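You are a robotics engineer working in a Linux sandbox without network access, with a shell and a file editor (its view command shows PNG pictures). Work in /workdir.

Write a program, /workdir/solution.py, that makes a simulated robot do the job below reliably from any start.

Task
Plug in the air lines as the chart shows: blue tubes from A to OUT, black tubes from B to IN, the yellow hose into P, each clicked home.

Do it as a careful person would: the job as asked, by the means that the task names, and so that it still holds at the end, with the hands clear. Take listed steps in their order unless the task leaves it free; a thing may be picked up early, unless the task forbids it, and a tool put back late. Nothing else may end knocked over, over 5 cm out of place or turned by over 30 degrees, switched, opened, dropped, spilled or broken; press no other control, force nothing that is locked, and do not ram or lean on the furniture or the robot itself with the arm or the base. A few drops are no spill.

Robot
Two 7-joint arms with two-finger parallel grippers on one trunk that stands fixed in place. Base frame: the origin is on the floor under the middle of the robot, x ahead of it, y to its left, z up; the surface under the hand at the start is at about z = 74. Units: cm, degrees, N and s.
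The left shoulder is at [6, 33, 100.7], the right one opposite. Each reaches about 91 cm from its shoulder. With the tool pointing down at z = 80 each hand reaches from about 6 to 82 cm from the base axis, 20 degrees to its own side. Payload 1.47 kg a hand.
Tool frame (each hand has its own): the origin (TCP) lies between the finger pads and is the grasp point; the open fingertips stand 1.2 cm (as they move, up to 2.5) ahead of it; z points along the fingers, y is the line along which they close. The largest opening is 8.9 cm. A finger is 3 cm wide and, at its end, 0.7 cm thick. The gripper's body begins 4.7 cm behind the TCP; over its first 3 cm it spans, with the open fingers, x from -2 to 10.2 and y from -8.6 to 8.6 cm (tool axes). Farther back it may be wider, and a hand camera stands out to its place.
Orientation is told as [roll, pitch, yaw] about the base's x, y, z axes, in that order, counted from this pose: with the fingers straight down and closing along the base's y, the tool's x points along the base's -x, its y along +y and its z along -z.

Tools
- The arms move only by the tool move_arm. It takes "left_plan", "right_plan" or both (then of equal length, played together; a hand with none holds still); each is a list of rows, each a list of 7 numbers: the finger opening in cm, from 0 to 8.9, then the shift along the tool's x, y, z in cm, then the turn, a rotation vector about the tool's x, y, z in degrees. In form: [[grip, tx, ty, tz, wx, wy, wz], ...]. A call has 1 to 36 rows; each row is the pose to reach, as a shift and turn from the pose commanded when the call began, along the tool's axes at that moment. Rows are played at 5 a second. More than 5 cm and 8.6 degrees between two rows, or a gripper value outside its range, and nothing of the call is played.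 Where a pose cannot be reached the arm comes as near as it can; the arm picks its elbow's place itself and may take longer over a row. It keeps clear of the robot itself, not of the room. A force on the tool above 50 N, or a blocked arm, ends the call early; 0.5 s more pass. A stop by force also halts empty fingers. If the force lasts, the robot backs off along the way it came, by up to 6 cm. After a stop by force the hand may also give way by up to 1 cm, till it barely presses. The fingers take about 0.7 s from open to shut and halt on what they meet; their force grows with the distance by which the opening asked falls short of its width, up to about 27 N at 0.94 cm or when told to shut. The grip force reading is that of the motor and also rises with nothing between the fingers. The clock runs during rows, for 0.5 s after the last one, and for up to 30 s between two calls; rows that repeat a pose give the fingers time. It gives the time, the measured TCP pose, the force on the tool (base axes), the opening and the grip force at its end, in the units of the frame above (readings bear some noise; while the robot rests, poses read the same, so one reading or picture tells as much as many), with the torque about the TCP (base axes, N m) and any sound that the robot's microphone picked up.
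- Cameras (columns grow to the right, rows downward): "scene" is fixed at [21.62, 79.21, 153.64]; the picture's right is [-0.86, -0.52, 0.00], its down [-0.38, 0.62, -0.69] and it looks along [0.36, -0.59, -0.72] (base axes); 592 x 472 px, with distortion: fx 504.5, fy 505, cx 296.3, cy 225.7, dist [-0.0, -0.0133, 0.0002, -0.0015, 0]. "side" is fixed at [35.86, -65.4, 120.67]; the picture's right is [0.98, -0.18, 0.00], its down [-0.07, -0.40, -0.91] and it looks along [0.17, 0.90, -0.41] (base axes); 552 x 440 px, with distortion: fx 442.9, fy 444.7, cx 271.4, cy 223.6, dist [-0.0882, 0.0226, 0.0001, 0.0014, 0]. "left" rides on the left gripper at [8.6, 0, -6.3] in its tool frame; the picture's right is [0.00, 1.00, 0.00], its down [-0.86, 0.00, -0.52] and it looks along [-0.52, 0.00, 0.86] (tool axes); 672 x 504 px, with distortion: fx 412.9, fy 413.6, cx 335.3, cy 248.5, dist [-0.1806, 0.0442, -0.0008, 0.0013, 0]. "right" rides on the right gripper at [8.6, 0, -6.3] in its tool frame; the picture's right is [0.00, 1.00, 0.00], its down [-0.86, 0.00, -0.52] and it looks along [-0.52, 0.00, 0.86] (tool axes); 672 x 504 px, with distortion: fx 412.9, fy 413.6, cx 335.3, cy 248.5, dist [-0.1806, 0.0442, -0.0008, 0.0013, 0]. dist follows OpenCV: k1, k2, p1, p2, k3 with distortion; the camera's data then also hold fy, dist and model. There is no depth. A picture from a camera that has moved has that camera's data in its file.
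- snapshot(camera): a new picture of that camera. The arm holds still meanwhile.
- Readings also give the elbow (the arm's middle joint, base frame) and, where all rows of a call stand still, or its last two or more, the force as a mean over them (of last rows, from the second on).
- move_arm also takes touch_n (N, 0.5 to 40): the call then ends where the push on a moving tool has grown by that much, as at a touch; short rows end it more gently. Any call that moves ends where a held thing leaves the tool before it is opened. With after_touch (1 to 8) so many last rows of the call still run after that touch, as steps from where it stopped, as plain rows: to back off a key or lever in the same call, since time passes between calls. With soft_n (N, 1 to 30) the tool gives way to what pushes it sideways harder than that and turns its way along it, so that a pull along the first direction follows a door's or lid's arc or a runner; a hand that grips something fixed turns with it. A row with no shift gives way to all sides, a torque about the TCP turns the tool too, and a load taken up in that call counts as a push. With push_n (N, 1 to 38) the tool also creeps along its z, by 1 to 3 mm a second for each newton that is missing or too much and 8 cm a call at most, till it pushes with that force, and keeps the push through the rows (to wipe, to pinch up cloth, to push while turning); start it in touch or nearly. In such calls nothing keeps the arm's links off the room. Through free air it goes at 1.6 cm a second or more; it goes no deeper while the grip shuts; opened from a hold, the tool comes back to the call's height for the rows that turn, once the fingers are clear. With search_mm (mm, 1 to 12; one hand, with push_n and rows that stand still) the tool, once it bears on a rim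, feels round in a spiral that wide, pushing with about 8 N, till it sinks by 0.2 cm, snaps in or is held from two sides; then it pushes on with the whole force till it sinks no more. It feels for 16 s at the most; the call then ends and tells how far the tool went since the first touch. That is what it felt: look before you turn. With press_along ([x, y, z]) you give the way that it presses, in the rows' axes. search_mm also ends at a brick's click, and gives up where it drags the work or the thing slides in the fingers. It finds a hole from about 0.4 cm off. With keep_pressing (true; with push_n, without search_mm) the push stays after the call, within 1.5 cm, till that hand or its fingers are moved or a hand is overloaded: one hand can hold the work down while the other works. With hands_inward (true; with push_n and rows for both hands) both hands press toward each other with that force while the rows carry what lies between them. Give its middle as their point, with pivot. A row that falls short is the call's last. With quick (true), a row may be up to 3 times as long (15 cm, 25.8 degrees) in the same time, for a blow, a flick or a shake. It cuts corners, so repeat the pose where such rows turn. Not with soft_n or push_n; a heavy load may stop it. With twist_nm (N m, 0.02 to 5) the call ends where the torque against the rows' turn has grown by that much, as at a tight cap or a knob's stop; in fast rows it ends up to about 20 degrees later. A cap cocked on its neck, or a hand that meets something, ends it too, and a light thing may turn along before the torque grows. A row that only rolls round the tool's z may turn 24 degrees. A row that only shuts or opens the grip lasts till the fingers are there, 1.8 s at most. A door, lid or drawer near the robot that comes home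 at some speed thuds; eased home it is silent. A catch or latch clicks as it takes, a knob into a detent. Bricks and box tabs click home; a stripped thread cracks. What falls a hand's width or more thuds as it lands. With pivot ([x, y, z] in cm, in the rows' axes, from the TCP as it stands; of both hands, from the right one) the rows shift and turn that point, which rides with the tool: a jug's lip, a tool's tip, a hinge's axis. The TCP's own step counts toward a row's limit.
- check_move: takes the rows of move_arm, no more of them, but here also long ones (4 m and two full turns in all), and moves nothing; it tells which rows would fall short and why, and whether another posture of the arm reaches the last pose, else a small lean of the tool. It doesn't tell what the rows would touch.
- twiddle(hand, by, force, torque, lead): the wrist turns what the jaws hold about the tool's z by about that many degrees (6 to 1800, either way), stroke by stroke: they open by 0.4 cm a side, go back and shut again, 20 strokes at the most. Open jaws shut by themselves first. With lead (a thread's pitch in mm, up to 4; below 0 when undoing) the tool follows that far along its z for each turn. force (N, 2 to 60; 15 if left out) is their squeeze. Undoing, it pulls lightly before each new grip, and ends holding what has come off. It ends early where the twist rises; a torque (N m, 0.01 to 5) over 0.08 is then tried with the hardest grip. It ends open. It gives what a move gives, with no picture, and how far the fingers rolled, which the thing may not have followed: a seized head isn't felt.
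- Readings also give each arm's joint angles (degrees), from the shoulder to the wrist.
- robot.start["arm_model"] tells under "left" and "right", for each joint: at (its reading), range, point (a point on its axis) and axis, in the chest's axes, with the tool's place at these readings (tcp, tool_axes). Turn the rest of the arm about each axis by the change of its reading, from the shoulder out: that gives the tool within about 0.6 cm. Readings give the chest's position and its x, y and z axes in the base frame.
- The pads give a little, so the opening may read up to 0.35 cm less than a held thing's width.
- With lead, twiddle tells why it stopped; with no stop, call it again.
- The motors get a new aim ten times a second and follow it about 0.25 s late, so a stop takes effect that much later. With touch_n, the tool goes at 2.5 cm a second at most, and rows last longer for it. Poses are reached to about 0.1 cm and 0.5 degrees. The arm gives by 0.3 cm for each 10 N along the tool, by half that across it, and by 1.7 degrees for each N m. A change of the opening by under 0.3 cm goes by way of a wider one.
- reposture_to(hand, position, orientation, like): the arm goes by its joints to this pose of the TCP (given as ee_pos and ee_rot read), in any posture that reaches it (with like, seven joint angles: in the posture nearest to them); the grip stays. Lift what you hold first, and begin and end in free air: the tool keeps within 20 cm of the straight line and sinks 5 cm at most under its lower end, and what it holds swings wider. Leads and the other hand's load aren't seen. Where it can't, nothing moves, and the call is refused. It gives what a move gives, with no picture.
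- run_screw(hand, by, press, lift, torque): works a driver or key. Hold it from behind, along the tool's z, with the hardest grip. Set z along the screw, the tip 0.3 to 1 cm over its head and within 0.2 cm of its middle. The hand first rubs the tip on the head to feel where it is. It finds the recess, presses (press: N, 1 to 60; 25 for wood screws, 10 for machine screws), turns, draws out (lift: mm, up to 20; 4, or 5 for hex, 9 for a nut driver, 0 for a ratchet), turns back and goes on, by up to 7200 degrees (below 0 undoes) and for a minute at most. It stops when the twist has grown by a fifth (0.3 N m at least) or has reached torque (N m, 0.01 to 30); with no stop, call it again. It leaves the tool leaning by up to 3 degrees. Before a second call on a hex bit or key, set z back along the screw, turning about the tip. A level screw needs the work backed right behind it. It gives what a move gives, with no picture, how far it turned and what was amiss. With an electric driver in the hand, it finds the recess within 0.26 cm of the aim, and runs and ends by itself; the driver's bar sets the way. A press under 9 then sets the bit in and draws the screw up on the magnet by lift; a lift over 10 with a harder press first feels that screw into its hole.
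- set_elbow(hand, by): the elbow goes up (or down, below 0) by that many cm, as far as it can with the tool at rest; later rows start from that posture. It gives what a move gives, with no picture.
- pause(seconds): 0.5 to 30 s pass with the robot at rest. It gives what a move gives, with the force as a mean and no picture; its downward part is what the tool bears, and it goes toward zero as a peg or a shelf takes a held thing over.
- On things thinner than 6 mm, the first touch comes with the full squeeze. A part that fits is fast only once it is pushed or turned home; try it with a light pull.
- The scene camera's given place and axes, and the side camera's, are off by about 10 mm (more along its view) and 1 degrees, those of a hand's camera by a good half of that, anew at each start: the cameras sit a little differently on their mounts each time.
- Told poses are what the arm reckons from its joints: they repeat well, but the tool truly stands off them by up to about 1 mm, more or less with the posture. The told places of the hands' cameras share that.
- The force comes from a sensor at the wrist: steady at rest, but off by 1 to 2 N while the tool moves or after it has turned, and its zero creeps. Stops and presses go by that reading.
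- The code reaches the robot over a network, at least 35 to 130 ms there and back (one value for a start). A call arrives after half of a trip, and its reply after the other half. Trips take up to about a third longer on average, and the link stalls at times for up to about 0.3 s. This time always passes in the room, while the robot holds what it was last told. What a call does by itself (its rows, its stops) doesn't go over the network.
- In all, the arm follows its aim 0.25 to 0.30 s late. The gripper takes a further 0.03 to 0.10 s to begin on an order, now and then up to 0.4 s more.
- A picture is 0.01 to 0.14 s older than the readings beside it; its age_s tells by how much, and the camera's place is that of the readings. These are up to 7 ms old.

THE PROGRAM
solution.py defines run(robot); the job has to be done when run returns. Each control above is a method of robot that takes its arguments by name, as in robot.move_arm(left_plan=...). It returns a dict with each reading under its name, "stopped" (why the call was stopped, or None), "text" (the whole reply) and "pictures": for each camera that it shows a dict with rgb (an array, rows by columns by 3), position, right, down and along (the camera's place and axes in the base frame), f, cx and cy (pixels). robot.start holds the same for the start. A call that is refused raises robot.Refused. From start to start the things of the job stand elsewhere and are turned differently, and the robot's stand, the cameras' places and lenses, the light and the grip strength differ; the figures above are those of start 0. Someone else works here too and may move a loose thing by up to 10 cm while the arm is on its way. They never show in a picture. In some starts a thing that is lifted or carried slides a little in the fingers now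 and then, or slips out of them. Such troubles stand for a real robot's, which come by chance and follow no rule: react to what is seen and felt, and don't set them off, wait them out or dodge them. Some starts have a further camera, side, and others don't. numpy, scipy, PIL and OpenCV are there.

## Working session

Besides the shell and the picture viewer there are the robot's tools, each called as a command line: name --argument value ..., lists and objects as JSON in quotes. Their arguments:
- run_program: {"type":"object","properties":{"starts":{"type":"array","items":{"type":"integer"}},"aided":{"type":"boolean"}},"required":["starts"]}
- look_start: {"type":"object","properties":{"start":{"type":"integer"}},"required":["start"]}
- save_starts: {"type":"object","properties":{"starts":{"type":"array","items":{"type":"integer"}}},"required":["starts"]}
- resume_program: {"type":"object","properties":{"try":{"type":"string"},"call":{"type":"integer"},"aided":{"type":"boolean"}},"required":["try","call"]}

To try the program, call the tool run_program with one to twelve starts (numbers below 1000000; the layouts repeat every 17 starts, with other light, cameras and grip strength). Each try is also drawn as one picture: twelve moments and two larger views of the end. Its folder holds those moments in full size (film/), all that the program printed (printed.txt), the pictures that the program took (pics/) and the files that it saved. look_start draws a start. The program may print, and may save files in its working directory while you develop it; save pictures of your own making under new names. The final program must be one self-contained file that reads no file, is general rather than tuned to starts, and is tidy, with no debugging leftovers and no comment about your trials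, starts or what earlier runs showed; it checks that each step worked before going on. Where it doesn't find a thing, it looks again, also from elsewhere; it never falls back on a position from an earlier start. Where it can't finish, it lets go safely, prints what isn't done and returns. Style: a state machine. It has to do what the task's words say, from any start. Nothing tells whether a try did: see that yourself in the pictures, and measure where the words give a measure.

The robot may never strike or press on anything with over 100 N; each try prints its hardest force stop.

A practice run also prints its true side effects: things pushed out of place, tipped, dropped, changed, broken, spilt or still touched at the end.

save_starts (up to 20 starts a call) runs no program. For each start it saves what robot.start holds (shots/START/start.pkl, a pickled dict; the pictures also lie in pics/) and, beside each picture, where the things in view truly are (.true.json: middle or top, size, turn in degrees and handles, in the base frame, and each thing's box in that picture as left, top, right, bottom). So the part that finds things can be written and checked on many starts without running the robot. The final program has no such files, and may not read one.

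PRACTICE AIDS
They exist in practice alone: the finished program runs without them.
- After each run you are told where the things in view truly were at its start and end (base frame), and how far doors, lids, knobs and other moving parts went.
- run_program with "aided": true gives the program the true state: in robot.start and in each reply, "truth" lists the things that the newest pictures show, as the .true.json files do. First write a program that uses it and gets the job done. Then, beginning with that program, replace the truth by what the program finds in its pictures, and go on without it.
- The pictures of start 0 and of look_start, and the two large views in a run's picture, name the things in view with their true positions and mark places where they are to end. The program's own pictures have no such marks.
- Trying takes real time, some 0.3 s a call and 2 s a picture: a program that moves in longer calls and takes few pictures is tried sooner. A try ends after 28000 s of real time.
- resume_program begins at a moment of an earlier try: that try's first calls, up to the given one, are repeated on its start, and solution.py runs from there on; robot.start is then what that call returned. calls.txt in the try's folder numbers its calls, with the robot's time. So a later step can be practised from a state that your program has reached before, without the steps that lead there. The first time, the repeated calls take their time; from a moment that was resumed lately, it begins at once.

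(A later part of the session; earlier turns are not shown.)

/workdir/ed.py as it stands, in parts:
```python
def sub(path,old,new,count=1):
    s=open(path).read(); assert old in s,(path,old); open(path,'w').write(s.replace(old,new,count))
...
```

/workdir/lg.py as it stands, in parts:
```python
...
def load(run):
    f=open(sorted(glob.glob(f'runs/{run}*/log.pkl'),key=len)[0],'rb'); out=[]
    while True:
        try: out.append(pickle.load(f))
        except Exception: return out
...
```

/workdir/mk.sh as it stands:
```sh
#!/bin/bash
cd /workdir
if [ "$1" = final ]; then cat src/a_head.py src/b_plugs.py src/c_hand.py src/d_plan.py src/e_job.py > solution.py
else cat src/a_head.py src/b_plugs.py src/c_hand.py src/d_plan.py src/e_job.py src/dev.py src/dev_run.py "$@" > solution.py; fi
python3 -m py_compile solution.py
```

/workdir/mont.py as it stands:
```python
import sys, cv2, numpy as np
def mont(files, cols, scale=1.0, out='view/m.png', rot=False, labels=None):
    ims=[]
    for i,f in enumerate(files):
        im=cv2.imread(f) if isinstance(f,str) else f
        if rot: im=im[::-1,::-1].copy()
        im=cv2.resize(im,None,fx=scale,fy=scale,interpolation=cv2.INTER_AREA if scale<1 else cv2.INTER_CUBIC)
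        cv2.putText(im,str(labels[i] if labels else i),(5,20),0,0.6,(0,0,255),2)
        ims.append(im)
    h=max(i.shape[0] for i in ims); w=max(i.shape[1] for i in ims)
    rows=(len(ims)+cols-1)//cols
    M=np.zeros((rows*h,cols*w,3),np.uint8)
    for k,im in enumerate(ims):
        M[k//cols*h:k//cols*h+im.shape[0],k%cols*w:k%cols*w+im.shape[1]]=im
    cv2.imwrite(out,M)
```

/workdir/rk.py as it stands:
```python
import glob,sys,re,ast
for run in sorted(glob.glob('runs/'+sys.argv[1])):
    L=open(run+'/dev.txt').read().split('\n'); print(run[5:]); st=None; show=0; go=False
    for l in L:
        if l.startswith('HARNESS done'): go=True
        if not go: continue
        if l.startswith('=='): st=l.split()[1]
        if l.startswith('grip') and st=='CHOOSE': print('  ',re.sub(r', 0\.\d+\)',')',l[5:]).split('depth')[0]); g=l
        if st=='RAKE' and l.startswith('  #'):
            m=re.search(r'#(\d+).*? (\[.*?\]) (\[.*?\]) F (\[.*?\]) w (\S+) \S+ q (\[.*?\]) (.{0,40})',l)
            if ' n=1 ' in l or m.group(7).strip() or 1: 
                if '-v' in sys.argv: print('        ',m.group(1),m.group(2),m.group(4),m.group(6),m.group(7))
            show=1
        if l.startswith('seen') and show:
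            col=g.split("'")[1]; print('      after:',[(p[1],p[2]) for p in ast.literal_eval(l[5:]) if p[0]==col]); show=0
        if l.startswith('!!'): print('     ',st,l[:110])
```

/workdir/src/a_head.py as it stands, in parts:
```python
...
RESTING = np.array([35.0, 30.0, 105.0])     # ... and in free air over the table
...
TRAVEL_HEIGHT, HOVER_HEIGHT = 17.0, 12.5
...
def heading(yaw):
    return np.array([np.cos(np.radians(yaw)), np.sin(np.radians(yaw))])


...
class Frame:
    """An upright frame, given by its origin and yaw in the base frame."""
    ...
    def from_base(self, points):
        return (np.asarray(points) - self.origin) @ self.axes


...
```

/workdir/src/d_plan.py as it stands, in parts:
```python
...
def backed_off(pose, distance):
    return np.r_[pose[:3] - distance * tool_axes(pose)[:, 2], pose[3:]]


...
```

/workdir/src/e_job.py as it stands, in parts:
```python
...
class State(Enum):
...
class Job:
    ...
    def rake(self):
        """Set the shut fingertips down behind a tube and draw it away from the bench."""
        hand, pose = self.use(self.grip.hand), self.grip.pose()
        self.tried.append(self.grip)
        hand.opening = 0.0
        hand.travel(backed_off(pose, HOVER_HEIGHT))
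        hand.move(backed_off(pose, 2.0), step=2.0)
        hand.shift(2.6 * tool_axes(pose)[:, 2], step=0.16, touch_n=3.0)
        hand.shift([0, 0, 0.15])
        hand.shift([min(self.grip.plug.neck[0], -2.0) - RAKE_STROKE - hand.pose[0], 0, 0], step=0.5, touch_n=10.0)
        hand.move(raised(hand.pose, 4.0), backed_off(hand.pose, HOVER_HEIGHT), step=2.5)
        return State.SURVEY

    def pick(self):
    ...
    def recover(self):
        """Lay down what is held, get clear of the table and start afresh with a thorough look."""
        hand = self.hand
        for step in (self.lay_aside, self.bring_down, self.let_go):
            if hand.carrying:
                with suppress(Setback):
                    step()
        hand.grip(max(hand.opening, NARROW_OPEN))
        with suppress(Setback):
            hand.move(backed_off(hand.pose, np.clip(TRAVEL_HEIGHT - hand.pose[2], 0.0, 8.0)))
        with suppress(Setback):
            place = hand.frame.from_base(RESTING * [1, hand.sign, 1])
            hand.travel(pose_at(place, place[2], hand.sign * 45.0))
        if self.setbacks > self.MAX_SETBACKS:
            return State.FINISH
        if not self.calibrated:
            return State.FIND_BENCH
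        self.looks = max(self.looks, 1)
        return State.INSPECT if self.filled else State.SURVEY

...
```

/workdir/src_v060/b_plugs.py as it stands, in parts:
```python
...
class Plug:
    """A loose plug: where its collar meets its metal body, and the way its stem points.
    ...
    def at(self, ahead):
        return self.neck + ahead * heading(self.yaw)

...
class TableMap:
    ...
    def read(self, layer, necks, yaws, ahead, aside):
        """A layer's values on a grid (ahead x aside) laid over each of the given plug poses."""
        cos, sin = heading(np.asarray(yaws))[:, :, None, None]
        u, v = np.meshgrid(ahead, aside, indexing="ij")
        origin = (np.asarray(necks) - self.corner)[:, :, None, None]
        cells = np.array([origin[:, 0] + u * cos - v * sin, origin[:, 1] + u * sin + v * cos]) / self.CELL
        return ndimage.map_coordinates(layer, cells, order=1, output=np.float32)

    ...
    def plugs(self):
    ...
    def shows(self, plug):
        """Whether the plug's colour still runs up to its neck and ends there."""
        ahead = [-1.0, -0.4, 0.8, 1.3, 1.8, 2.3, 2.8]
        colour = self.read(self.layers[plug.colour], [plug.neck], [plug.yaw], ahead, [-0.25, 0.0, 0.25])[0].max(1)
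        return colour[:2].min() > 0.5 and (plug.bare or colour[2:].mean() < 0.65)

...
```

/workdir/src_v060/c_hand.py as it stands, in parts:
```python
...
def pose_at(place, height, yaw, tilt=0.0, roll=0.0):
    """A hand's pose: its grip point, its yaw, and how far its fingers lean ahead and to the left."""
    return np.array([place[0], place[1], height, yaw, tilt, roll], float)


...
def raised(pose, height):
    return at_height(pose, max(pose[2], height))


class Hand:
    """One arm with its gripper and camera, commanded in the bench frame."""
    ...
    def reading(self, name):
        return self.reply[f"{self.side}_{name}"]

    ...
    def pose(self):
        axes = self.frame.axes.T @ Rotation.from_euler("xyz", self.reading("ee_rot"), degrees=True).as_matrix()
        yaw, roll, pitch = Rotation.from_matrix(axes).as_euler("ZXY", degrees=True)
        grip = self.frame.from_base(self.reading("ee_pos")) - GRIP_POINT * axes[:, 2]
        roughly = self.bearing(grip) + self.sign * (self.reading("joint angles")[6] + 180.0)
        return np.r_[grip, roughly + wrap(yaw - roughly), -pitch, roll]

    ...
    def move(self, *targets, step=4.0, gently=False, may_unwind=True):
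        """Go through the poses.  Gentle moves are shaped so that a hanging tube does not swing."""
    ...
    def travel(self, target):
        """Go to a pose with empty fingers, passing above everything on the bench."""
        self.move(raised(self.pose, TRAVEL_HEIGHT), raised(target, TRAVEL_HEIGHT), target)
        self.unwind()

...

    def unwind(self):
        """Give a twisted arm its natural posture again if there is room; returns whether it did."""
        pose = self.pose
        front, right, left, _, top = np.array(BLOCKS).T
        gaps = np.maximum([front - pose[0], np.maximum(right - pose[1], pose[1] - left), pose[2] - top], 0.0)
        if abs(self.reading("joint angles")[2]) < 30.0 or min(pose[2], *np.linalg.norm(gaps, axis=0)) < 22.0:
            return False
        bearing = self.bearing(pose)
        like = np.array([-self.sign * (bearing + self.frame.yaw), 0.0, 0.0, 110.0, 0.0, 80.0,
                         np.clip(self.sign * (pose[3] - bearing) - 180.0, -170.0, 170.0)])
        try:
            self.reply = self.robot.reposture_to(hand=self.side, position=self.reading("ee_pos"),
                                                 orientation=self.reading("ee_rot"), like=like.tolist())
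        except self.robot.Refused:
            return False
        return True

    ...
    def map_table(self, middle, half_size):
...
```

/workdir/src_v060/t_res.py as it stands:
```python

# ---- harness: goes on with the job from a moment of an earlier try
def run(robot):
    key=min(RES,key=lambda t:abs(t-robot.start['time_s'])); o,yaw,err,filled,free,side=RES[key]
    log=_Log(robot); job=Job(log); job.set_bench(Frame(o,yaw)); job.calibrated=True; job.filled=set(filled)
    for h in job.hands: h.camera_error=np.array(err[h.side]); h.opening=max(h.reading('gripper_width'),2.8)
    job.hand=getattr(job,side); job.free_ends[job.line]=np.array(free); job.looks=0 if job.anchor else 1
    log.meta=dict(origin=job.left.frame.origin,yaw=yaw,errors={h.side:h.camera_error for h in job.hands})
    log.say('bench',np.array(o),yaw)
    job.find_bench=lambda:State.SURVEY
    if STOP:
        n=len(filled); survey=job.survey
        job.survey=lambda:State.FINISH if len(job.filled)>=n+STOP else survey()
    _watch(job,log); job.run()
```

```bash
cd /workdir; python3 rk.py '062_start39' -v | head -30; python3 rk.py '062_start41' -v | head -20; grep -n -A14 '== RAKE' runs/062_start39/dev.txt | cut -c1-260 | head -40
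```

```text
062_start39
   right ('yellow', [-2.7, -29.6], 6) 1.05 0 0  room 0.71 strain 0.12 -> ('yellow', [-27.4, -27.4], 55) 
   left ('black', [-2.0, 31.4], 78) 0.0 0 36.0 RAKE0.5 room inf strain 0.0 -> 2A 
         71 [51.47, 38.83, 86.61] [-0.2, 0.0, 0.1] [64, -8, -74, 158, 0, -11, -103]  
         72 [57.59, 39.16, 78.06] [-0.5, -0.2, 0.5] [143, -28, -146, 143, 21, -24, -123]  
         73 [58.7, 39.15, 76.46] [0.1, 0.2, 0.1] [145, -32, -148, 140, 22, -26, -125] stopped in row 15 (left hand): the force
         74 [58.76, 39.13, 76.65] [0.3, -0.1, -0.3] [145, -31, -148, 140, 22, -26, -125]  
         75 [50.19, 39.1, 76.65] [0.1, 0.1, 0.6] [132, -26, -140, 157, 13, -35, -120]  
         76 [42.81, 39.17, 86.74] [-0.1, 0.3, -0.1] [97, 18, -131, 162, -81, -31, -32]  
      SURVEY !! Setback('the left arm fell short')
      after: [([-6.4, -12.4], -88), ([-18.3, -8.5], -84), ([-11.4, 31.7], 104), ([-22.3, 35.8], 96)]
   left ('black', [-11.4, 31.7], 104) 1.05 0 0.0 PART room 0.7 strain 0.0 -> ('black', [-10.9, 42.0], 90) 
   left ('blue', [-23.9, 22.7], 93) 1.05 0.0 0.0 PART room 0.7 strain 0.0 -> 2A 
   right ('blue', [-16.5, -39.3], -68) 1.05 0.0 0.0  room 1.15 strain 0.0 -> lifter OUT 
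   left ('blue', [-12.3, 26.1], 122) 1.05 0.0 0.0 PART room 0.7 strain 0.0 -> 1A 
062_start41
   left ('yellow', [-9.8, -26.3], 6) 1.05 0 0  room 1.02 strain 0.15 -> ('yellow', [-28.9, -25.9], 55) 
   left ('black', [-2.5, 21.2], 87) 0.0 0 36.0 RAKE1.5 room inf strain 0.0 -> 2A 
         66 [51.25, 27.77, 86.46] [0.1, 0.0, -0.3] [-60, -7, 67, 158, -6, -11, -75]  
         67 [57.51, 27.78, 78.04] [0.3, -0.1, -0.1] [-143, -28, 144, 143, -24, -25, -54]  
         68 [58.71, 27.78, 76.47] [-0.2, -0.2, 0.3] [-145, -32, 146, 140, -25, -26, -53] stopped in row 15 (left hand): the force
         69 [58.7, 27.77, 76.61] [0.4, -0.3, 0.1] [-145, -32, 146, 140, -25, -26, -53]  
         70 [49.89, 27.8, 76.64] [0.1, 0.3, 0.9] [-131, -27, 137, 158, -16, -35, -59]  
         71 [42.47, 27.87, 86.73] [-0.3, 0.3, -0.2] [-68, -35, 58, 163, -82, -32, -3]  
      after: [([-18.0, -16.3], -75), ([-11.6, 21.0], 106), ([-28.1, 27.3], 104), ([-1.3, -22.3], -84)]
   left ('black', [-11.6, 21.0], 106) 1.05 0 0  room 1.12 strain 0.0 -> ('black', [-11.0, 42.0], 90) 
   left ('blue', [-15.3, 21.0], 88) 1.05 0.0 0.0  room 1.15 strain 0.0 -> 2A 
   right ('blue', [-24.0, -39.5], -84) 1.05 0.0 0.0  room 1.13 strain 0.0 -> lifter OUT 
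   left ('blue', [-18.5, 40.9], 86) 1.05 0.0 0.0  room 1.05 strain 0.0 -> 1A 
91:== RAKE []
92-  #71 t=163.7 real=321 l n=9 [51.47, 38.83, 86.61] [-36.0, 0.5, 89.5] F [-0.2, 0.0, 0.1] w 0.0 23.0 q [64, -8, -74, 158, 0, -11, -103]  
93-  #72 t=165.7 real=324 l n=6 [57.59, 39.16, 78.06] [-36.2, -0.2, 90.1] F [-0.5, -0.2, 0.5] w 0.0 23.0 q [143, -28, -146, 143, 21, -24, -123]  
94-  #73 t=169.3 real=333 l n=17 [58.7, 39.15, 76.46] [-36.2, -0.2, 90.2] F [0.1, 0.2, 0.1] w 0.0 23.2 q [145, -32, -148, 140, 22, -26, -125] stopped in row 15 (left hand): the force on the tool changed by as much as was asked; the commanded pose now lies on t
95-  #74 t=170.2 real=335 l n=1 [58.76, 39.13, 76.65] [-36.2, -0.3, 90.2] F [0.3, -0.1, -0.3] w 0.0 22.3 q [145, -31, -148, 140, 22, -26, -125]  
96-  #75 t=174.5 real=351 l n=18 [50.19, 39.1, 76.65] [-36.2, -0.3, 90.2] F [0.1, 0.1, 0.6] w 0.0 22.2 q [132, -26, -140, 157, 13, -35, -120]  
97-  #76 t=176.6 real=355 l n=7 [42.81, 39.17, 86.74] [-36.3, -0.4, 90.3] F [-0.1, 0.3, -0.1] w 0.0 22.7 q [97, 18, -131, 162, -81, -31, -32]  
98-== SURVEY []
99-  #77 t=180.9 real=360 l n=17 [35.64, -4.87, 108.45] [-1.1, -4.9, 12.4] F [1.2, 0.9, 0.4] w 8.88 0.1 q [65, 37, -27, 48, -167, -95, 57]  {'left hand out of reach, approached as far as the arm can': 'row 15 (row 15: joint 6 at its end (1 is at the shoulder);
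100-!! Setback('the left arm fell short')
101-== RECOVER []
102-  #78 t=182.2 real=363 l n=3 [35.64, -4.87, 108.44] [-1.1, -4.8, 12.4] F [1.31, 1.0, 0.54] w 8.88 0.0 q [65, 37, -27, 47, -167, -95, 57]  
103-  #79 t=183.1 real=364 l n=1 [35.64, -4.87, 108.44] [-1.1, -4.8, 12.4] F [1.26, 1.0, 0.58] w 8.88 0.1 q [65, 37, -27, 47, -167, -95, 57]  
104-  #80 t=186.0 real=367 l n=11 [35.04, 30.03, 106.69] [-0.2, 0.0, 44.8] F [0.8, 1.1, 0.5] w 8.88 0.1 q [122, 13, -127, 109, -169, -80, 37]  
105-  #81 t=191.8 real=374 l n=0 [34.97, 30.02, 106.71] [-0.2, -0.2, 44.9] F [0.8, 0.7, 0.1] w 8.88 0.0 q [7, -37, -1, 133, -1, 84, -128]  
```

```bash
cd /workdir; cat kin.py | head -80
```

```text
import pickle,numpy as np
from scipy.spatial.transform import Rotation as R
from scipy.optimize import least_squares
S=pickle.load(open('shots/0/start.pkl','rb'))
def fk(h,q):
    m=S['arm_model'][h]; Rm=np.eye(3); t=np.zeros(3)
    for a,p,d in zip(np.array(m['axis']),np.array(m['point']),np.radians(np.array(q)-m['at'])):
        a=a/np.linalg.norm(a); K=np.array([[0,-a[2],a[1]],[a[2],0,-a[0]],[-a[1],a[0],0]]); r=np.eye(3)+np.sin(d)*K+(1-np.cos(d))*K@K
        t=t+Rm@(p-r@p); Rm=Rm@r
    return Rm@m['tcp']+t+[0,0,100.71], Rm@np.array(m['tool_axes']).T
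def ik(h,pos,axes,like,margin=5):
    rg=np.array(S['arm_model'][h]['range']); lo,hi=rg[:,0]+margin,rg[:,1]-margin; lo[3]=30
    q=np.clip(like,lo+1,hi-1)
    for w in (0.02,0.002):
        def f(q):
            p,A=fk(h,q); return np.r_[p-pos,R.from_matrix(axes.T@A).as_rotvec(degrees=True),w*(q-like)*[1,.3,1,.1,.5,.1,.3]]
        r=least_squares(f,q,bounds=(lo,hi),max_nfev=60); q=r.x
    return q,np.linalg.norm(r.fun[:6])
if __name__=='__main__':
    import solution as s
    class Rb: start=S
    for X0,Y0 in ((55,25),(60,25),(60,20),(65,15),(65,5),(55,15)):
        for side,ports in (('left',['pusher OUT','pusher IN','1B','P','2A','lifter OUT','lifter IN']),('right',['P','lifter OUT','lifter IN'])):
            H=s.Hand(Rb,side); H.frame=s.Frame((X0,Y0,74))
            for port in ports:
                out=[]
                for roll in ((0,10,20,30,40) if (side=='right' or 'push' in port or port=='1B') else (0,-10,-20,-30,-40)):
                    pose=s.pose_at((-2,s.PORT_Y[port]),5.8,0,0,roll); b=H.bearing(pose)
                    like=np.array([-H.sign*b,0,0,110,0,80,H.sign*(0-b)-180])
                    q,e=ik(side,H.frame.to_base(s.tool_centre(pose)),s.tool_axes(pose),like)
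                    out.append(f"{'Y' if H.reaches(pose,3.5) else 'y' if H.reaches(pose) else 'n'} "+(' '.join(f'{q[i]:4.0f}' for i in (0,2,3,6)) if e<0.15 else f'   -- {e:5.1f}        '))
                pp=s.port_pose(H,port)
                print(X0,Y0,side[0],f'{port:10}',None if pp is None else int(pp[5]),'|'.join(out))
```

```bash
cd /workdir; python3 - <<'E'
import glob,re,ast,numpy as np
Q=[]
for f in glob.glob('runs/0[56]*/dev.txt'):
    st=None
    for l in open(f):
        if l.startswith('=='): st=l.split()[1]
        m=re.search(r' q (\[.*?\])',l)
        if m: Q.append((st,f,ast.literal_eval(m.group(1))))
from collections import Counter
print(len(Q))
print(Counter((s,f[5:8]) for s,f,q in Q if abs(q[4])>100).most_common(30))
print(Counter((s,f[5:8]) for s,f,q in Q if q[5]<0).most_common(30))
E
for s in 36 39 48 50; do echo $s; python3 sh.py 062_start$s | grep -n -B3 'RAKE #' | cut -c1-200 | grep -o '== [A-Z_]* *# [0-9]*' | tr '\n' ' '; echo; done; cat ed.py
```

```text
14666
[(('RECOVER', '062'), 12), (('SURVEY', '062'), 6), (('RAKE', '062'), 5)]
[(('RAKE', '062'), 49), (('PICK', '062'), 32), (('RECOVER', '062'), 12), (('PICK', '061'), 6), (('SURVEY', '062'), 6), (('PICK', '059'), 5), (('RECOVER', '061'), 3), (('PUT_DOWN', '061'), 2), (('PUT_DOWN', '059'), 2)]
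36

39

48

50

def sub(path,old,new,count=1):
    s=open(path).read(); assert old in s,(path,old); open(path,'w').write(s.replace(old,new,count))
def between(path,a,b,new):
    s=open(path).read(); i=s.index(a); j=s.index(b,i); open(path,'w').write(s[:i]+new+s[j:])
```

```bash
cd /workdir; for s in 36 39 48 50 41 42 43; do echo $s; awk '/^  #/{n=$1} /^== (SURVEY|RAKE)/{print $2,n}' runs/062_start$s/dev.txt | tr '\n' ' '; echo; done; grep -h -A7 '== RAKE' runs/062_start{42,43,45,47}/dev.txt | sed 's/real=[0-9]* //' | cut -c1-150
```

```text
36
SURVEY #21 SURVEY #42 SURVEY #60 SURVEY #79 RAKE #85 SURVEY #91 SURVEY #96 SURVEY #121 SURVEY #138 SURVEY #162 SURVEY #180 
39
SURVEY #21 SURVEY #42 SURVEY #61 RAKE #70 SURVEY #76 SURVEY #81 SURVEY #106 SURVEY #134 SURVEY #152 
48
SURVEY #21 SURVEY #42 SURVEY #61 SURVEY #88 SURVEY #106 RAKE #114 SURVEY #120 SURVEY #131 SURVEY #157 SURVEY #175 
50
SURVEY #21 SURVEY #42 SURVEY #59 SURVEY #76 RAKE #83 SURVEY #89 SURVEY #94 SURVEY #116 SURVEY #141 SURVEY #160 
41
SURVEY #20 SURVEY #41 SURVEY #58 RAKE #65 SURVEY #71 SURVEY #88 SURVEY #113 SURVEY #132 
42
SURVEY #21 SURVEY #42 SURVEY #60 SURVEY #76 SURVEY #92 SURVEY #113 SURVEY #138 SURVEY #157 SURVEY #167 RAKE #181 SURVEY #187 
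43
SURVEY #21 SURVEY #42 SURVEY #60 RAKE #67 SURVEY #73 SURVEY #91 SURVEY #109 SURVEY #140 SURVEY #160 SURVEY #180 
== RAKE ['2A', 'lifter OUT']
  #182 t=383.1 l n=11 [51.33, 36.96, 86.54] [-35.8, 0.3, 89.9] F [-0.3, -0.5, 0.0] w 0.0 22.9 q [60, -7, -63, 158, 14, -11, -110]  
  #183 t=385.0 l n=6 [57.52, 37.2, 78.27] [-36.2, 0.2, 90.1] F [-0.5, -0.2, 0.3] w 0.0 23.0 q [144, -28, -144, 143, 26, -25, -126]  
  #184 t=388.9 l n=17 [58.84, 37.16, 76.5] [-36.1, -0.3, 90.1] F [-0.1, 0.1, 0.4] w 0.0 22.4 q [148, -32, -147, 140, 27, -27, -128] stopped in row 17 
  #185 t=389.7 l n=1 [58.82, 37.16, 76.6] [-36.1, -0.2, 90.0] F [0.2, 0.2, -0.2] w 0.0 22.5 q [148, -32, -147, 140, 28, -27, -128]  
  #186 t=394.1 l n=19 [49.4, 37.13, 76.67] [-36.1, -0.3, 90.0] F [0.3, -0.3, 0.3] w 0.0 23.3 q [134, -27, -137, 159, 18, -37, -121]  
  #187 t=396.3 l n=7 [41.96, 37.11, 86.74] [-36.5, -0.2, 90.1] F [0.2, -0.2, 0.1] w 0.0 22.3 q [109, 20, -139, 166, -80, -30, -31]  
== SURVEY ['2A', 'lifter OUT']
--
== RAKE []
  #68 t=150.2 l n=10 [46.24, 42.16, 86.71] [-36.0, 0.0, 90.1] F [3.7, 1.3, -0.8] w 0.0 22.6 q [50, -18, -52, 157, 75, -11, -173]  
  #69 t=152.0 l n=6 [52.48, 42.11, 78.16] [-35.8, 0.0, 90.1] F [4.0, 1.6, -0.7] w 0.0 22.0 q [112, -36, -116, 149, 41, -31, -153]  
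  #70 t=155.7 l n=17 [53.65, 42.06, 76.37] [-35.8, 0.0, 90.1] F [-0.2, 0.0, 0.0] w 0.0 21.7 q [116, -40, -121, 146, 39, -34, -154] stopped in row 16 (
  #71 t=156.5 l n=1 [53.66, 42.04, 76.6] [-35.9, 0.0, 90.1] F [0.0, 0.1, -0.1] w 0.0 21.9 q [116, -40, -121, 146, 39, -33, -154]  
  #72 t=160.8 l n=18 [44.88, 42.05, 76.57] [-35.9, 0.0, 90.1] F [1.6, -0.2, 2.2] w 0.0 21.8 q [98, -40, -112, 164, 30, -41, -150]  
  #73 t=163.6 l n=7 [37.46, 42.1, 86.62] [-35.9, -0.1, 89.9] F [0.2, 0.0, -0.3] w 0.0 21.9 q [77, 27, -126, 167, -88, -46, -37]  
== SURVEY []
--
== RAKE []
  #141 t=284.4 l n=14 [56.34, 32.55, 86.49] [-36.0, 0.1, 89.8] F [0.1, -0.2, 0.4] w 0.0 19.5 q [3, 5, -3, 149, -3, -10, -87]  
  #142 t=286.2 l n=6 [62.52, 32.58, 78.17] [-36.0, 0.2, 89.7] F [-0.1, -0.2, 0.3] w 0.0 19.3 q [0, 28, 0, 135, 0, -19, -90]  
  #143 t=289.9 l n=17 [63.71, 32.6, 76.44] [-36.0, 0.1, 89.8] F [-0.3, 0.0, 0.1] w 0.0 19.8 q [0, 32, 0, 132, 0, -20, -90] stopped in row 15 (left han
  #144 t=290.8 l n=1 [63.72, 32.63, 76.59] [-36.0, 0.1, 89.8] F [0.0, 0.2, 0.4] w 0.0 19.9 q [0, 32, 0, 132, 0, -20, -90]  
  #145 t=296.8 l n=27 [50.68, 32.62, 76.66] [-36.0, 0.1, 89.8] F [0.4, -0.2, -0.1] w 0.0 19.2 q [2, 21, -1, 158, 0, -34, -89]  
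  #146 t=298.8 l n=7 [43.37, 32.62, 86.73] [-36.1, 0.2, 89.8] F [0.1, -0.2, -0.3] w 0.0 19.4 q [1, -19, 0, 174, 3, -11, -92]  
== SURVEY []
--
== RAKE ['2A', 'lifter OUT']
  #159 t=353.0 l n=9 [56.34, 34.73, 86.59] [-36.2, -0.1, 89.9] F [0.4, -0.4, 0.4] w 0.0 18.6 q [27, 8, -18, 137, 90, -3, -172]  
  #160 t=355.1 l n=6 [62.41, 34.78, 78.03] [-36.0, 0.2, 90.0] F [0.3, -0.5, 0.7] w 0.0 19.0 q [58, 46, -56, 123, 114, 26, -176]  
  #161 t=358.6 l n=17 [63.5, 34.84, 76.65] [-36.0, 0.1, 90.0] F [0.3, 0.3, 0.3] w 0.0 18.9 q [60, 54, -61, 121, 117, 32, -172] stopped in row 14 (left
  #162 t=359.4 l n=1 [63.37, 34.82, 76.77] [-36.0, 0.1, 90.0] F [0.1, -0.1, -0.5] w 0.0 18.9 q [60, 54, -61, 121, 117, 32, -172]  
  #163 t=363.7 l n=18 [54.42, 34.8, 76.8] [-36.0, 0.2, 90.0] F [0.2, -0.1, 0.1] w 0.0 18.4 q [84, 73, -77, 142, 127, 53, -165]  
  #164 t=365.8 l n=7 [47.05, 34.82, 86.9] [-36.0, 0.1, 90.0] F [-0.6, 0.4, -0.1] w 0.0 18.9 q [105, 67, -101, 158, 106, 54, -158]  
== SURVEY ['2A', 'lifter OUT']
```

```bash
cd /workdir; python3 - <<'E'
from ed import *
sub('src/e_job.py','''        hand.move(raised(hand.pose, 4.0), backed_off(hand.pose, HOVER_HEIGHT), step=2.5)
        return State.SURVEY
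''','''        hand.move(raised(hand.pose, 4.0), pose_at(hand.pose, TRAVEL_HEIGHT, pose[3]), step=2.5)
        hand.rest()
        return State.SURVEY
''')
sub('src/e_job.py','''            place = hand.frame.from_base(RESTING * [1, hand.sign, 1])
            hand.travel(pose_at(place, place[2], hand.sign * 45.0))
''','''            hand.rest()
''')
sub('src/c_hand.py','''    def unwind(self):''','''    def rest(self):
        place = self.frame.from_base(RESTING * [1, self.sign, 1])
        self.travel(pose_at(place, place[2], self.sign * 45.0))

    def unwind(self):''')
sub('src/c_hand.py','''        if abs(self.reading("joint angles")[2]) < 30.0 or min(pose[2], *np.linalg.norm(gaps, axis=0)) < 22.0:
''','''        twists = np.abs(self.reading("joint angles"))
        if twists[2] < 30.0 and twists[4] < 120.0 or min(pose[2], *np.linalg.norm(gaps, axis=0)) < 22.0:
''')
E
python3 mkres.py 1 062_start36:79 062_start39:61 062_start48:106 062_start50:76 062_start43:60 062_start45:60; awk '/^  #/{n=$1} /^== (SURVEY|RAKE|PICK)/{print $2,n}' runs/062_start45/dev.txt | tr '\n' ' '; cat lg.py
```

```text
062_start36:79 169.7 [] [-20, 0] left
062_start39:61 136.8 [] [-20, 0] right
062_start48:106 238.6 ['2A', 'lifter OUT'] [-18.8, -41.5] right
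062_start50:76 167.1 [] [-20, 0] left
062_start43:60 134.7 [] [-20, 0] left
062_start45:60 133.4 [] [-20, 0] right
SURVEY #21 PICK #28 SURVEY #42 PICK #48 SURVEY #59 PICK #68 SURVEY #73 PICK #86 SURVEY #91 PICK #106 SURVEY #111 PICK #123 SURVEY #128 RAKE #140 SURVEY #146 PICK #160 SURVEY #169 PICK #181 SURVEY #194 PICK #201 import pickle,glob,numpy as np,cv2,sys
from mont import mont
def load(run):
    f=open(sorted(glob.glob(f'runs/{run}*/log.pkl'),key=len)[0],'rb'); out=[]
    while True:
        try: out.append(pickle.load(f))
        except Exception: return out
def img(e):
    im=e[2]['pictures'][e[1]]['rgb'][...,::-1]
    return (im[::-1,::-1] if e[1] in('left','right') else im).copy()
if __name__=='__main__':
    L=load(sys.argv[1]); sel=[e for e in L if eval(sys.argv[2],{'n':e[0],'c':e[1]})]
    mont([img(e) for e in sel],int(sys.argv[3]),float(sys.argv[4]),'view/a.png',labels=[e[0] for e in sel])
```

```bash
cd /workdir; python3 lg.py 062_start45 "60<n<92" 4 0.55; python3 sh.py 062_start45 60 92 -t | cut -c1-330
```

```text
  #64 snap left  blu(-24,-9,0.7|-88,90) blu(-25,35,0.7|92,90) bla(-5,-13,0.7|-89,90) bla(-3,32,0.7|86,89) blu(-1,-6,0.7|-81,90) blu(-9,38,0.7|95,90) bla(-7,-16,0.7|-91,90) bla(-7,28,0.8|97,87) yel(-27,-21,0.8|61,90)
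  #66 snap left  
  #68 snap left  
seen [('blue', [-1.3, -6.1], -80, 0.85), ('blue', [-23.7, -9.4], -88, 0.8), ('black', [-4.8, -13.0], -90, 0.8), ('black', [-2.8, 31.4], 87, 0.8), ('black', [-7.0, 27.9], 98, 0.79), ('yellow', [-27.3, -21.4], 62, 0.77), ('blue', [-25.3, 35.2], 92, 0.74), ('blue', [-9.3, 37.7], 96, 0.69), ('black', [-6.6, -16.5], -90, 0.52)]
== CHOOSE  # 68
grip left ('black', [-7.0, 27.9], 98, 0.79) 1.05 0 0.0 PART room 0.44 strain 0.0 -> ('black', [-3.5, 42.0], 90, 0.79) depth -0.22
== PICK  # 68
  #70 snap left  
!! Setback('the black plug does not show where it was seen')
== RECOVER  # 70
== SURVEY  # 73
  #75 snap left  
  #77 snap left  
  #79 snap left  
  #82 snap left  
  #84 snap left  
  #86 snap left  
seen [('blue', [-1.4, -6.2], -82, 0.83), ('black', [-2.8, 31.4], 87, 0.82), ('blue', [-23.7, -9.3], -88, 0.8), ('yellow', [-27.4, -21.4], 62, 0.76), ('blue', [-25.3, 35.2], 93, 0.73), ('blue', [-9.2, 37.6], 94, 0.72), ('black', [-7.0, 28.0], 98, 0.71), ('black', [-5.0, -13.2], -94, 0.69), ('black', [-6.7, -16.6], -93, 0.56)]
== CHOOSE  # 86
grip left ('black', [-7.0, 28.0], 98, 0.71) 1.05 0 0  room 0.04 strain 0.0 -> ('black', [-3.5, 42.0], 90, 0.71) depth -0.22
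== PICK  # 86
  #88 snap left  
!! Setback('the black plug does not show where it was seen')
== RECOVER  # 88
== SURVEY  # 91
```

View /workdir/view/a.png

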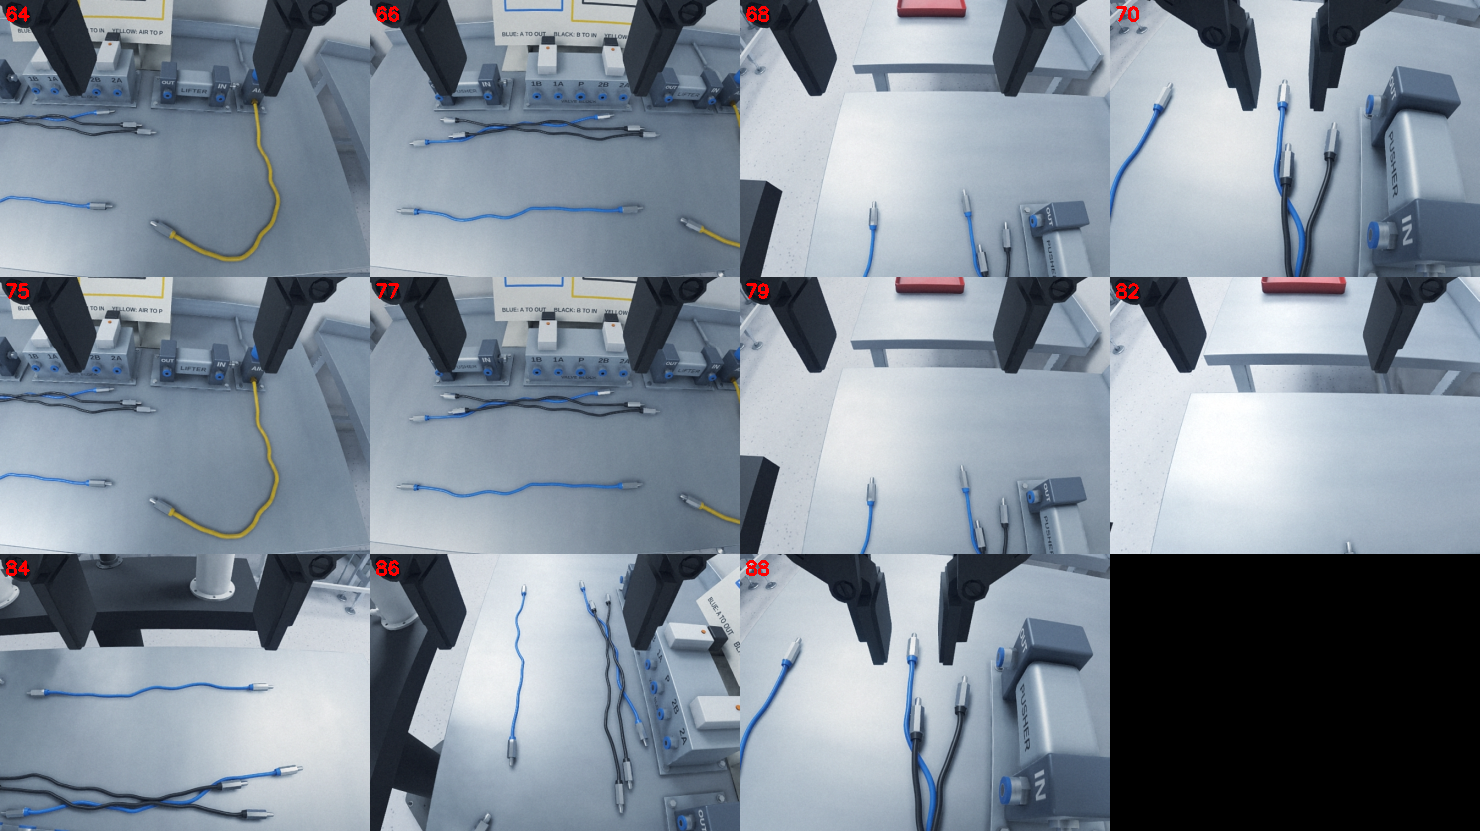

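```bash
cd /workdir; ./mk.sh; cat > t_sh.py <<'E'
import numpy as np,cv2,solution as s
from lg import load
L={e[0]:e for e in load('062_start45')}
for n in (70,88):
    _,c,rep,m=L[n]
    class R: start=rep
    R.snapshot=lambda camera:rep
    h=s.Hand(R,c); h.frame=s.Frame(m['origin'],m['yaw']); h.camera_error=m['errors'][c]
    p=s.Plug('black',np.array([-7.0,27.9])-1.95*s.heading(98),98)
    t=h.map_table(p.at(1.0),(9.0,9.0))
    np.set_printoptions(precision=2,suppress=True,linewidth=150)
    print(t.read(t.layers['black'],[p.neck],[p.yaw],[-1.5,-1.0,-0.7,-0.4,0,0.4,0.8,1.3,1.8,2.3,2.8],[-.75,-0.5,-0.25,0,0.25,0.5,.75])[0].T)
    print([(q.colour,q.at(1.95).round(2),round(q.yaw),round(q.score,2)) for q in t.plugs()])
E
python3 t_sh.py
```

```text
[[0.   0.   0.   0.   0.   0.   0.   0.   0.   0.   0.  ]
 [0.   0.   0.03 0.31 0.51 0.53 0.44 0.49 0.36 0.02 0.  ]
 [0.01 0.82 1.   0.99 0.98 0.9  0.82 0.83 0.8  0.83 0.76]
 [0.76 0.95 0.96 0.97 0.84 0.85 0.56 0.49 0.25 0.16 0.16]
 [0.78 1.   0.96 0.84 0.84 0.87 0.   0.   0.   0.   0.  ]
 [0.92 1.   0.99 0.97 0.99 0.99 0.   0.   0.   0.   0.  ]
 [0.86 0.15 0.02 0.17 0.72 0.8  0.23 0.21 0.25 0.23 0.3 ]]
[('black', array([-2.98, 31.46]), 87, 0.62)]
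[[0.   0.   0.   0.   0.   0.   0.   0.   0.   0.   0.  ]
 [0.   0.06 0.43 0.77 0.85 0.89 0.85 0.68 0.63 0.38 0.31]
 [0.14 0.95 0.97 0.98 0.94 0.91 0.86 0.81 0.83 0.77 0.71]
 [0.86 0.99 0.95 0.78 0.86 0.86 0.24 0.01 0.   0.   0.  ]
 [0.74 0.95 0.95 0.81 0.93 0.92 0.   0.   0.   0.   0.  ]
 [1.   0.78 0.76 0.85 0.97 0.99 0.   0.   0.02 0.   0.12]
 [0.12 0.02 0.   0.   0.7  0.68 0.24 0.29 0.26 0.29 0.24]]
[('black', array([-2.88, 31.51]), 87, 0.59)]
```

```bash
cd /workdir; python3 - <<'E'
from ed import *
sub('src/b_plugs.py','''ahead, [-0.25, 0.0, 0.25])[0].max(1)
        return colour[:2].min() > 0.5 and (plug.bare or colour[2:].mean() < 0.65)''','''ahead, [-0.25, 0.0, 0.25])[0]
        return colour[:2].max(1).min() > 0.5 and (plug.bare or np.median(colour[2:], axis=1).mean() < 0.65)''')
E
python3 mkres.py 1 062_start36:79 062_start39:61 062_start48:106 062_start50:76 062_start43:60 062_start45:59; ./mk.sh src/t_cases.py src/t_res.py
```

```text
062_start36:79 169.7 [] [-20, 0] left
062_start39:61 136.8 [] [-20, 0] right
062_start48:106 238.6 ['2A', 'lifter OUT'] [-18.8, -41.5] right
062_start50:76 167.1 [] [-20, 0] left
062_start43:60 134.7 [] [-20, 0] left
062_start45:59 128.8 [] [-20, 0] right
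```

resume_program --try "062_start39" --call 61 --aided true

```text
start 39: the program ran to its end; ended at 320 s after 79 calls; force stops 0; side effects: none; picture: runs/063_start39/film.png
truly, at the start (base frame, cm): blue air tube middle [36.9, 10.4, 74.4]; blue air plug middle [37.9, -11.9, 74.7], turned -178.0 degrees; blue air plug middle [36.0, 32.8, 74.7], turned 2.0 degrees; black air tube middle [39.9, 23.6, 74.4]; black air plug middle [41.7, 1.3, 74.7], turned -175.0 degrees; black air plug middle [37.7, 45.9, 74.7], turned 5.0 degrees; blue air tube middle [56.5, 17.1, 74.4]; blue air plug middle [56.1, -5.2, 74.7], turned 180.0 degrees; blue air plug middle [56.4, 39.5, 74.7], turned 0.0 degrees; black air tube middle [52.0, 20.8, 74.4]; black air plug middle [52.3, -1.5, 74.7], turned -179.0 degrees; black air plug middle [51.7, 43.2, 74.7], turned 1.0 degrees; yellow air hose middle [46.7, -27.9, 74.8]; yellow air plug middle [57.1, -19.3, 74.8], turned -84.0 degrees
truly, at the end (base frame, cm): blue air tube middle [43.2, -9.1, 75.9]; blue air plug middle [40.1, -28.9, 74.7], turned -162.0 degrees; blue air plug middle [58.8, 0.2, 79.8], turned -90.0 degrees; black air tube middle [40.3, 23.7, 74.4]; black air plug middle [41.7, 1.3, 74.7], turned -175.0 degrees; black air plug middle [37.8, 45.9, 74.7], turned 11.0 degrees; blue air tube middle [55.5, 15.7, 74.4]; blue air plug middle [56.3, -6.3, 74.7], turned 176.0 degrees; blue air plug middle [48.9, 36.6, 74.7], turned 26.0 degrees; black air tube middle [50.9, 29.5, 74.7]; black air plug middle [53.3, 7.3, 74.7], turned -173.0 degrees; black air plug middle [49.2, 51.8, 74.7], turned 2.0 degrees; yellow air hose middle [41.3, -33.8, 74.8]; yellow air plug middle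 [32.6, -17.0, 74.8], turned -6.0 degrees; white bottle middle [56.7, -90.5, 85.0], turned -61.0 degrees
Not plugged in: pusher OUT, pusher IN, 1B, 1A, P, 2B, lifter OUT, lifter IN.
```

resume_program --try "062_start50" --call 76 --aided true

```text
start 50: the program ran to its end; ended at 327 s after 72 calls; force stops 0; side effects: none; picture: runs/064_start50/film.png
truly, at the start (base frame, cm): blue air tube middle [37.7, 14.8, 74.4]; blue air plug middle [38.0, -7.5, 74.7], turned -179.0 degrees; blue air plug middle [37.4, 37.2, 74.7], turned 1.0 degrees; black air tube middle [42.4, 14.3, 74.4]; black air plug middle [39.8, -7.9, 74.7], turned 172.0 degrees; black air plug middle [43.4, 36.6, 74.7], turned -1.0 degrees; blue air tube middle [45.6, 12.1, 74.4]; blue air plug middle [43.4, -10.0, 74.7], turned 175.0 degrees; blue air plug middle [47.1, 34.4, 74.7], turned -5.0 degrees; black air tube middle [55.6, 22.1, 74.4]; black air plug middle [59.1, 0.0, 74.7], turned -171.0 degrees; black air plug middle [52.1, 44.2, 74.7], turned 9.0 degrees; yellow air hose middle [45.0, -25.0, 74.8]; yellow air plug middle [52.7, -13.0, 74.8], turned -87.0 degrees
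truly, at the end (base frame, cm): blue air tube middle [37.7, 14.8, 74.4]; blue air plug middle [38.0, -7.5, 74.7], turned -179.0 degrees; blue air plug middle [37.4, 37.2, 74.7], turned 1.0 degrees; black air tube middle [43.0, 29.8, 74.4]; black air plug middle [41.9, 7.4, 74.7], turned 178.0 degrees; black air plug middle [43.5, 52.1, 74.7], turned 0.0 degrees; blue air tube middle [42.2, -10.2, 76.1]; blue air plug middle [37.6, -29.5, 74.7], turned -167.0 degrees; blue air plug middle [58.8, 0.2, 79.8], turned -90.0 degrees; black air tube middle [51.8, 29.7, 74.4]; black air plug middle [55.8, 7.7, 74.7], turned -169.0 degrees; black air plug middle [49.4, 52.0, 74.7], turned 1.0 degrees; yellow air hose middle [39.9, -32.8, 74.8]; yellow air plug middle [31.1, -17.1, 74.8], turned -24.0 degrees; white bottle middle [56.7, -90.5, 85.0], turned -61.0 degrees
Not plugged in: pusher OUT, pusher IN, 1B, 1A, P, 2B, lifter OUT, lifter IN.
```

```bash
cd /workdir; grep -h -A12 '== RAKE' runs/06[34]*/dev.txt | sed 's/real=[0-9]* //' | cut -c1-170; grep -h '!!' runs/06[34]*/dev.txt; ./mk.sh final; awk 'length>120{print FILENAME": "FNR}' solution.py; python3 -m pyflakes solution.py 2>&1 | head; wc -l solution.py
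```

```text
== RAKE []
  #18 t=179.5 l n=14 [51.55, 39.15, 86.64] [-36.2, -0.1, 89.8] F [-0.2, 0.1, 0.2] w 0.0 22.8 q [63, -7, -76, 158, -10, -11, -94]  
  #19 t=181.4 l n=6 [57.58, 39.05, 78.0] [-36.1, 0.0, 89.8] F [0.0, 0.5, 0.1] w 0.0 22.4 q [143, -27, -147, 143, 18, -24, -121]  
  #20 t=185.1 l n=17 [58.68, 38.98, 76.44] [-36.1, 0.0, 89.8] F [-0.2, -0.1, 0.2] w 0.0 22.8 q [146, -31, -149, 140, 19, -26, -123] stopped in row 15 (left hand): the for
  #21 t=186.0 l n=1 [58.68, 38.99, 76.57] [-36.1, 0.0, 89.8] F [0.0, 0.3, 0.1] w 0.0 23.0 q [146, -31, -149, 140, 19, -25, -123]  
  #22 t=190.1 l n=17 [50.22, 38.98, 76.67] [-36.2, 0.0, 89.8] F [0.2, -0.3, -0.5] w 0.0 22.4 q [133, -26, -141, 157, 11, -34, -118]  
  #23 t=192.5 l n=8 [51.3, 39.04, 92.74] [0.3, 0.1, 89.9] F [-0.3, 0.4, -0.2] w 0.0 23.0 q [78, 17, -90, 123, 20, 59, -113]  
  #24 t=195.0 l n=9 [35.09, 29.92, 106.79] [0.1, -0.1, 45.0] F [0.8, 0.2, -0.2] w 0.0 22.2 q [132, 49, -145, 131, 25, 92, -158]  
  #25 t=199.3 l n=0 [35.04, 29.91, 106.76] [0.2, -0.2, 44.8] F [0.7, 0.4, -0.1] w 0.0 22.9 q [8, -37, -1, 133, -1, 84, -128]  
== SURVEY []
  #26 t=203.2 l n=13 [34.73, -11.98, 110.88] [-0.2, -0.1, 0.1] F [1.9, 0.5, 0.1] w 8.88 0.0 q [34, 14, 29, 78, -6, 89, -118]  
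  #27 snap left [('blu', [37.9, -11.9, 74.7], -88, 90), ('blu', [36.0, 32.8, 74.7], 92, 90), ('bla', [41.7, 1.3, 74.7], -85, 90), ('bla', [37.7, 45.9, 74.7], 95, 90), ('b
  #28 t=206.2 l n=10 [34.72, 16.1, 110.82] [0.1, 0.1, 0.1] F [1.5, 0.0, 0.2] w 8.88 0.0 q [18, -28, 9, 120, 4, 88, -154]  
--
== RAKE []
  #16 t=201.1 l n=14 [51.5, 39.78, 86.51] [-36.1, 0.0, 89.9] F [-0.1, 0.1, 0.1] w 0.0 22.8 q [65, -8, -78, 157, -7, -11, -98]  
  #17 t=203.1 l n=6 [57.72, 39.78, 78.08] [-36.0, -0.1, 90.0] F [-0.3, -0.2, -0.2] w 0.0 22.8 q [142, -27, -147, 143, 18, -24, -122]  
  #18 t=206.6 l n=17 [58.76, 39.67, 76.53] [-36.0, -0.1, 90.0] F [-0.6, 0.3, -0.1] w 0.0 22.1 q [145, -31, -149, 140, 19, -25, -123] stopped in row 14 (left hand): the fo
  #19 t=207.5 l n=1 [58.78, 39.79, 76.77] [-36.1, -0.1, 90.0] F [-0.1, 0.0, -0.1] w 0.0 22.1 q [144, -31, -149, 140, 19, -24, -123]  
  #20 t=211.6 l n=17 [50.32, 39.76, 76.73] [-36.1, -0.1, 90.0] F [0.3, -0.4, 1.0] w 0.0 22.5 q [131, -26, -141, 157, 11, -33, -118]  
  #21 t=214.4 l n=8 [51.36, 39.81, 92.76] [0.0, 0.1, 89.8] F [0.2, 0.4, 0.2] w 0.0 22.0 q [60, 1, -68, 123, 2, 56, -100]  
  #22 t=216.9 l n=9 [35.05, 30.02, 106.69] [-0.1, -0.2, 44.8] F [-0.4, 0.1, 0.3] w 0.0 22.6 q [56, -47, -32, 132, -23, 90, -103]  
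  #23 t=218.8 l n=0 [35.08, 30.03, 106.65] [-0.1, -0.1, 44.8] F [-0.1, 0.2, 0.5] w 0.0 22.9 q [7, -37, -1, 133, -1, 84, -129]  
== SURVEY []
  #24 t=223.0 l n=13 [34.7, -11.98, 110.77] [0.3, -0.2, -0.1] F [-0.2, 0.3, 0.3] w 8.89 0.0 q [34, 14, 29, 78, -7, 90, -118]  
  #25 snap left [('blu', [38.0, -7.5, 74.7], -89, 90), ('blu', [37.4, 37.2, 74.7], 91, 90), ('bla', [41.9, 7.4, 74.7], -92, 90), ('bla', [43.5, 52.1, 74.7], 90, 90), ('bl
  #26 t=226.1 l n=10 [34.73, 16.07, 110.61] [-0.3, 0.2, 0.0] F [-0.2, 0.2, 0.4] w 8.89 0.0 q [18, -28, 9, 120, 5, 88, -154]  
python3.13: No module named pyflakes
1323 solution.py
```

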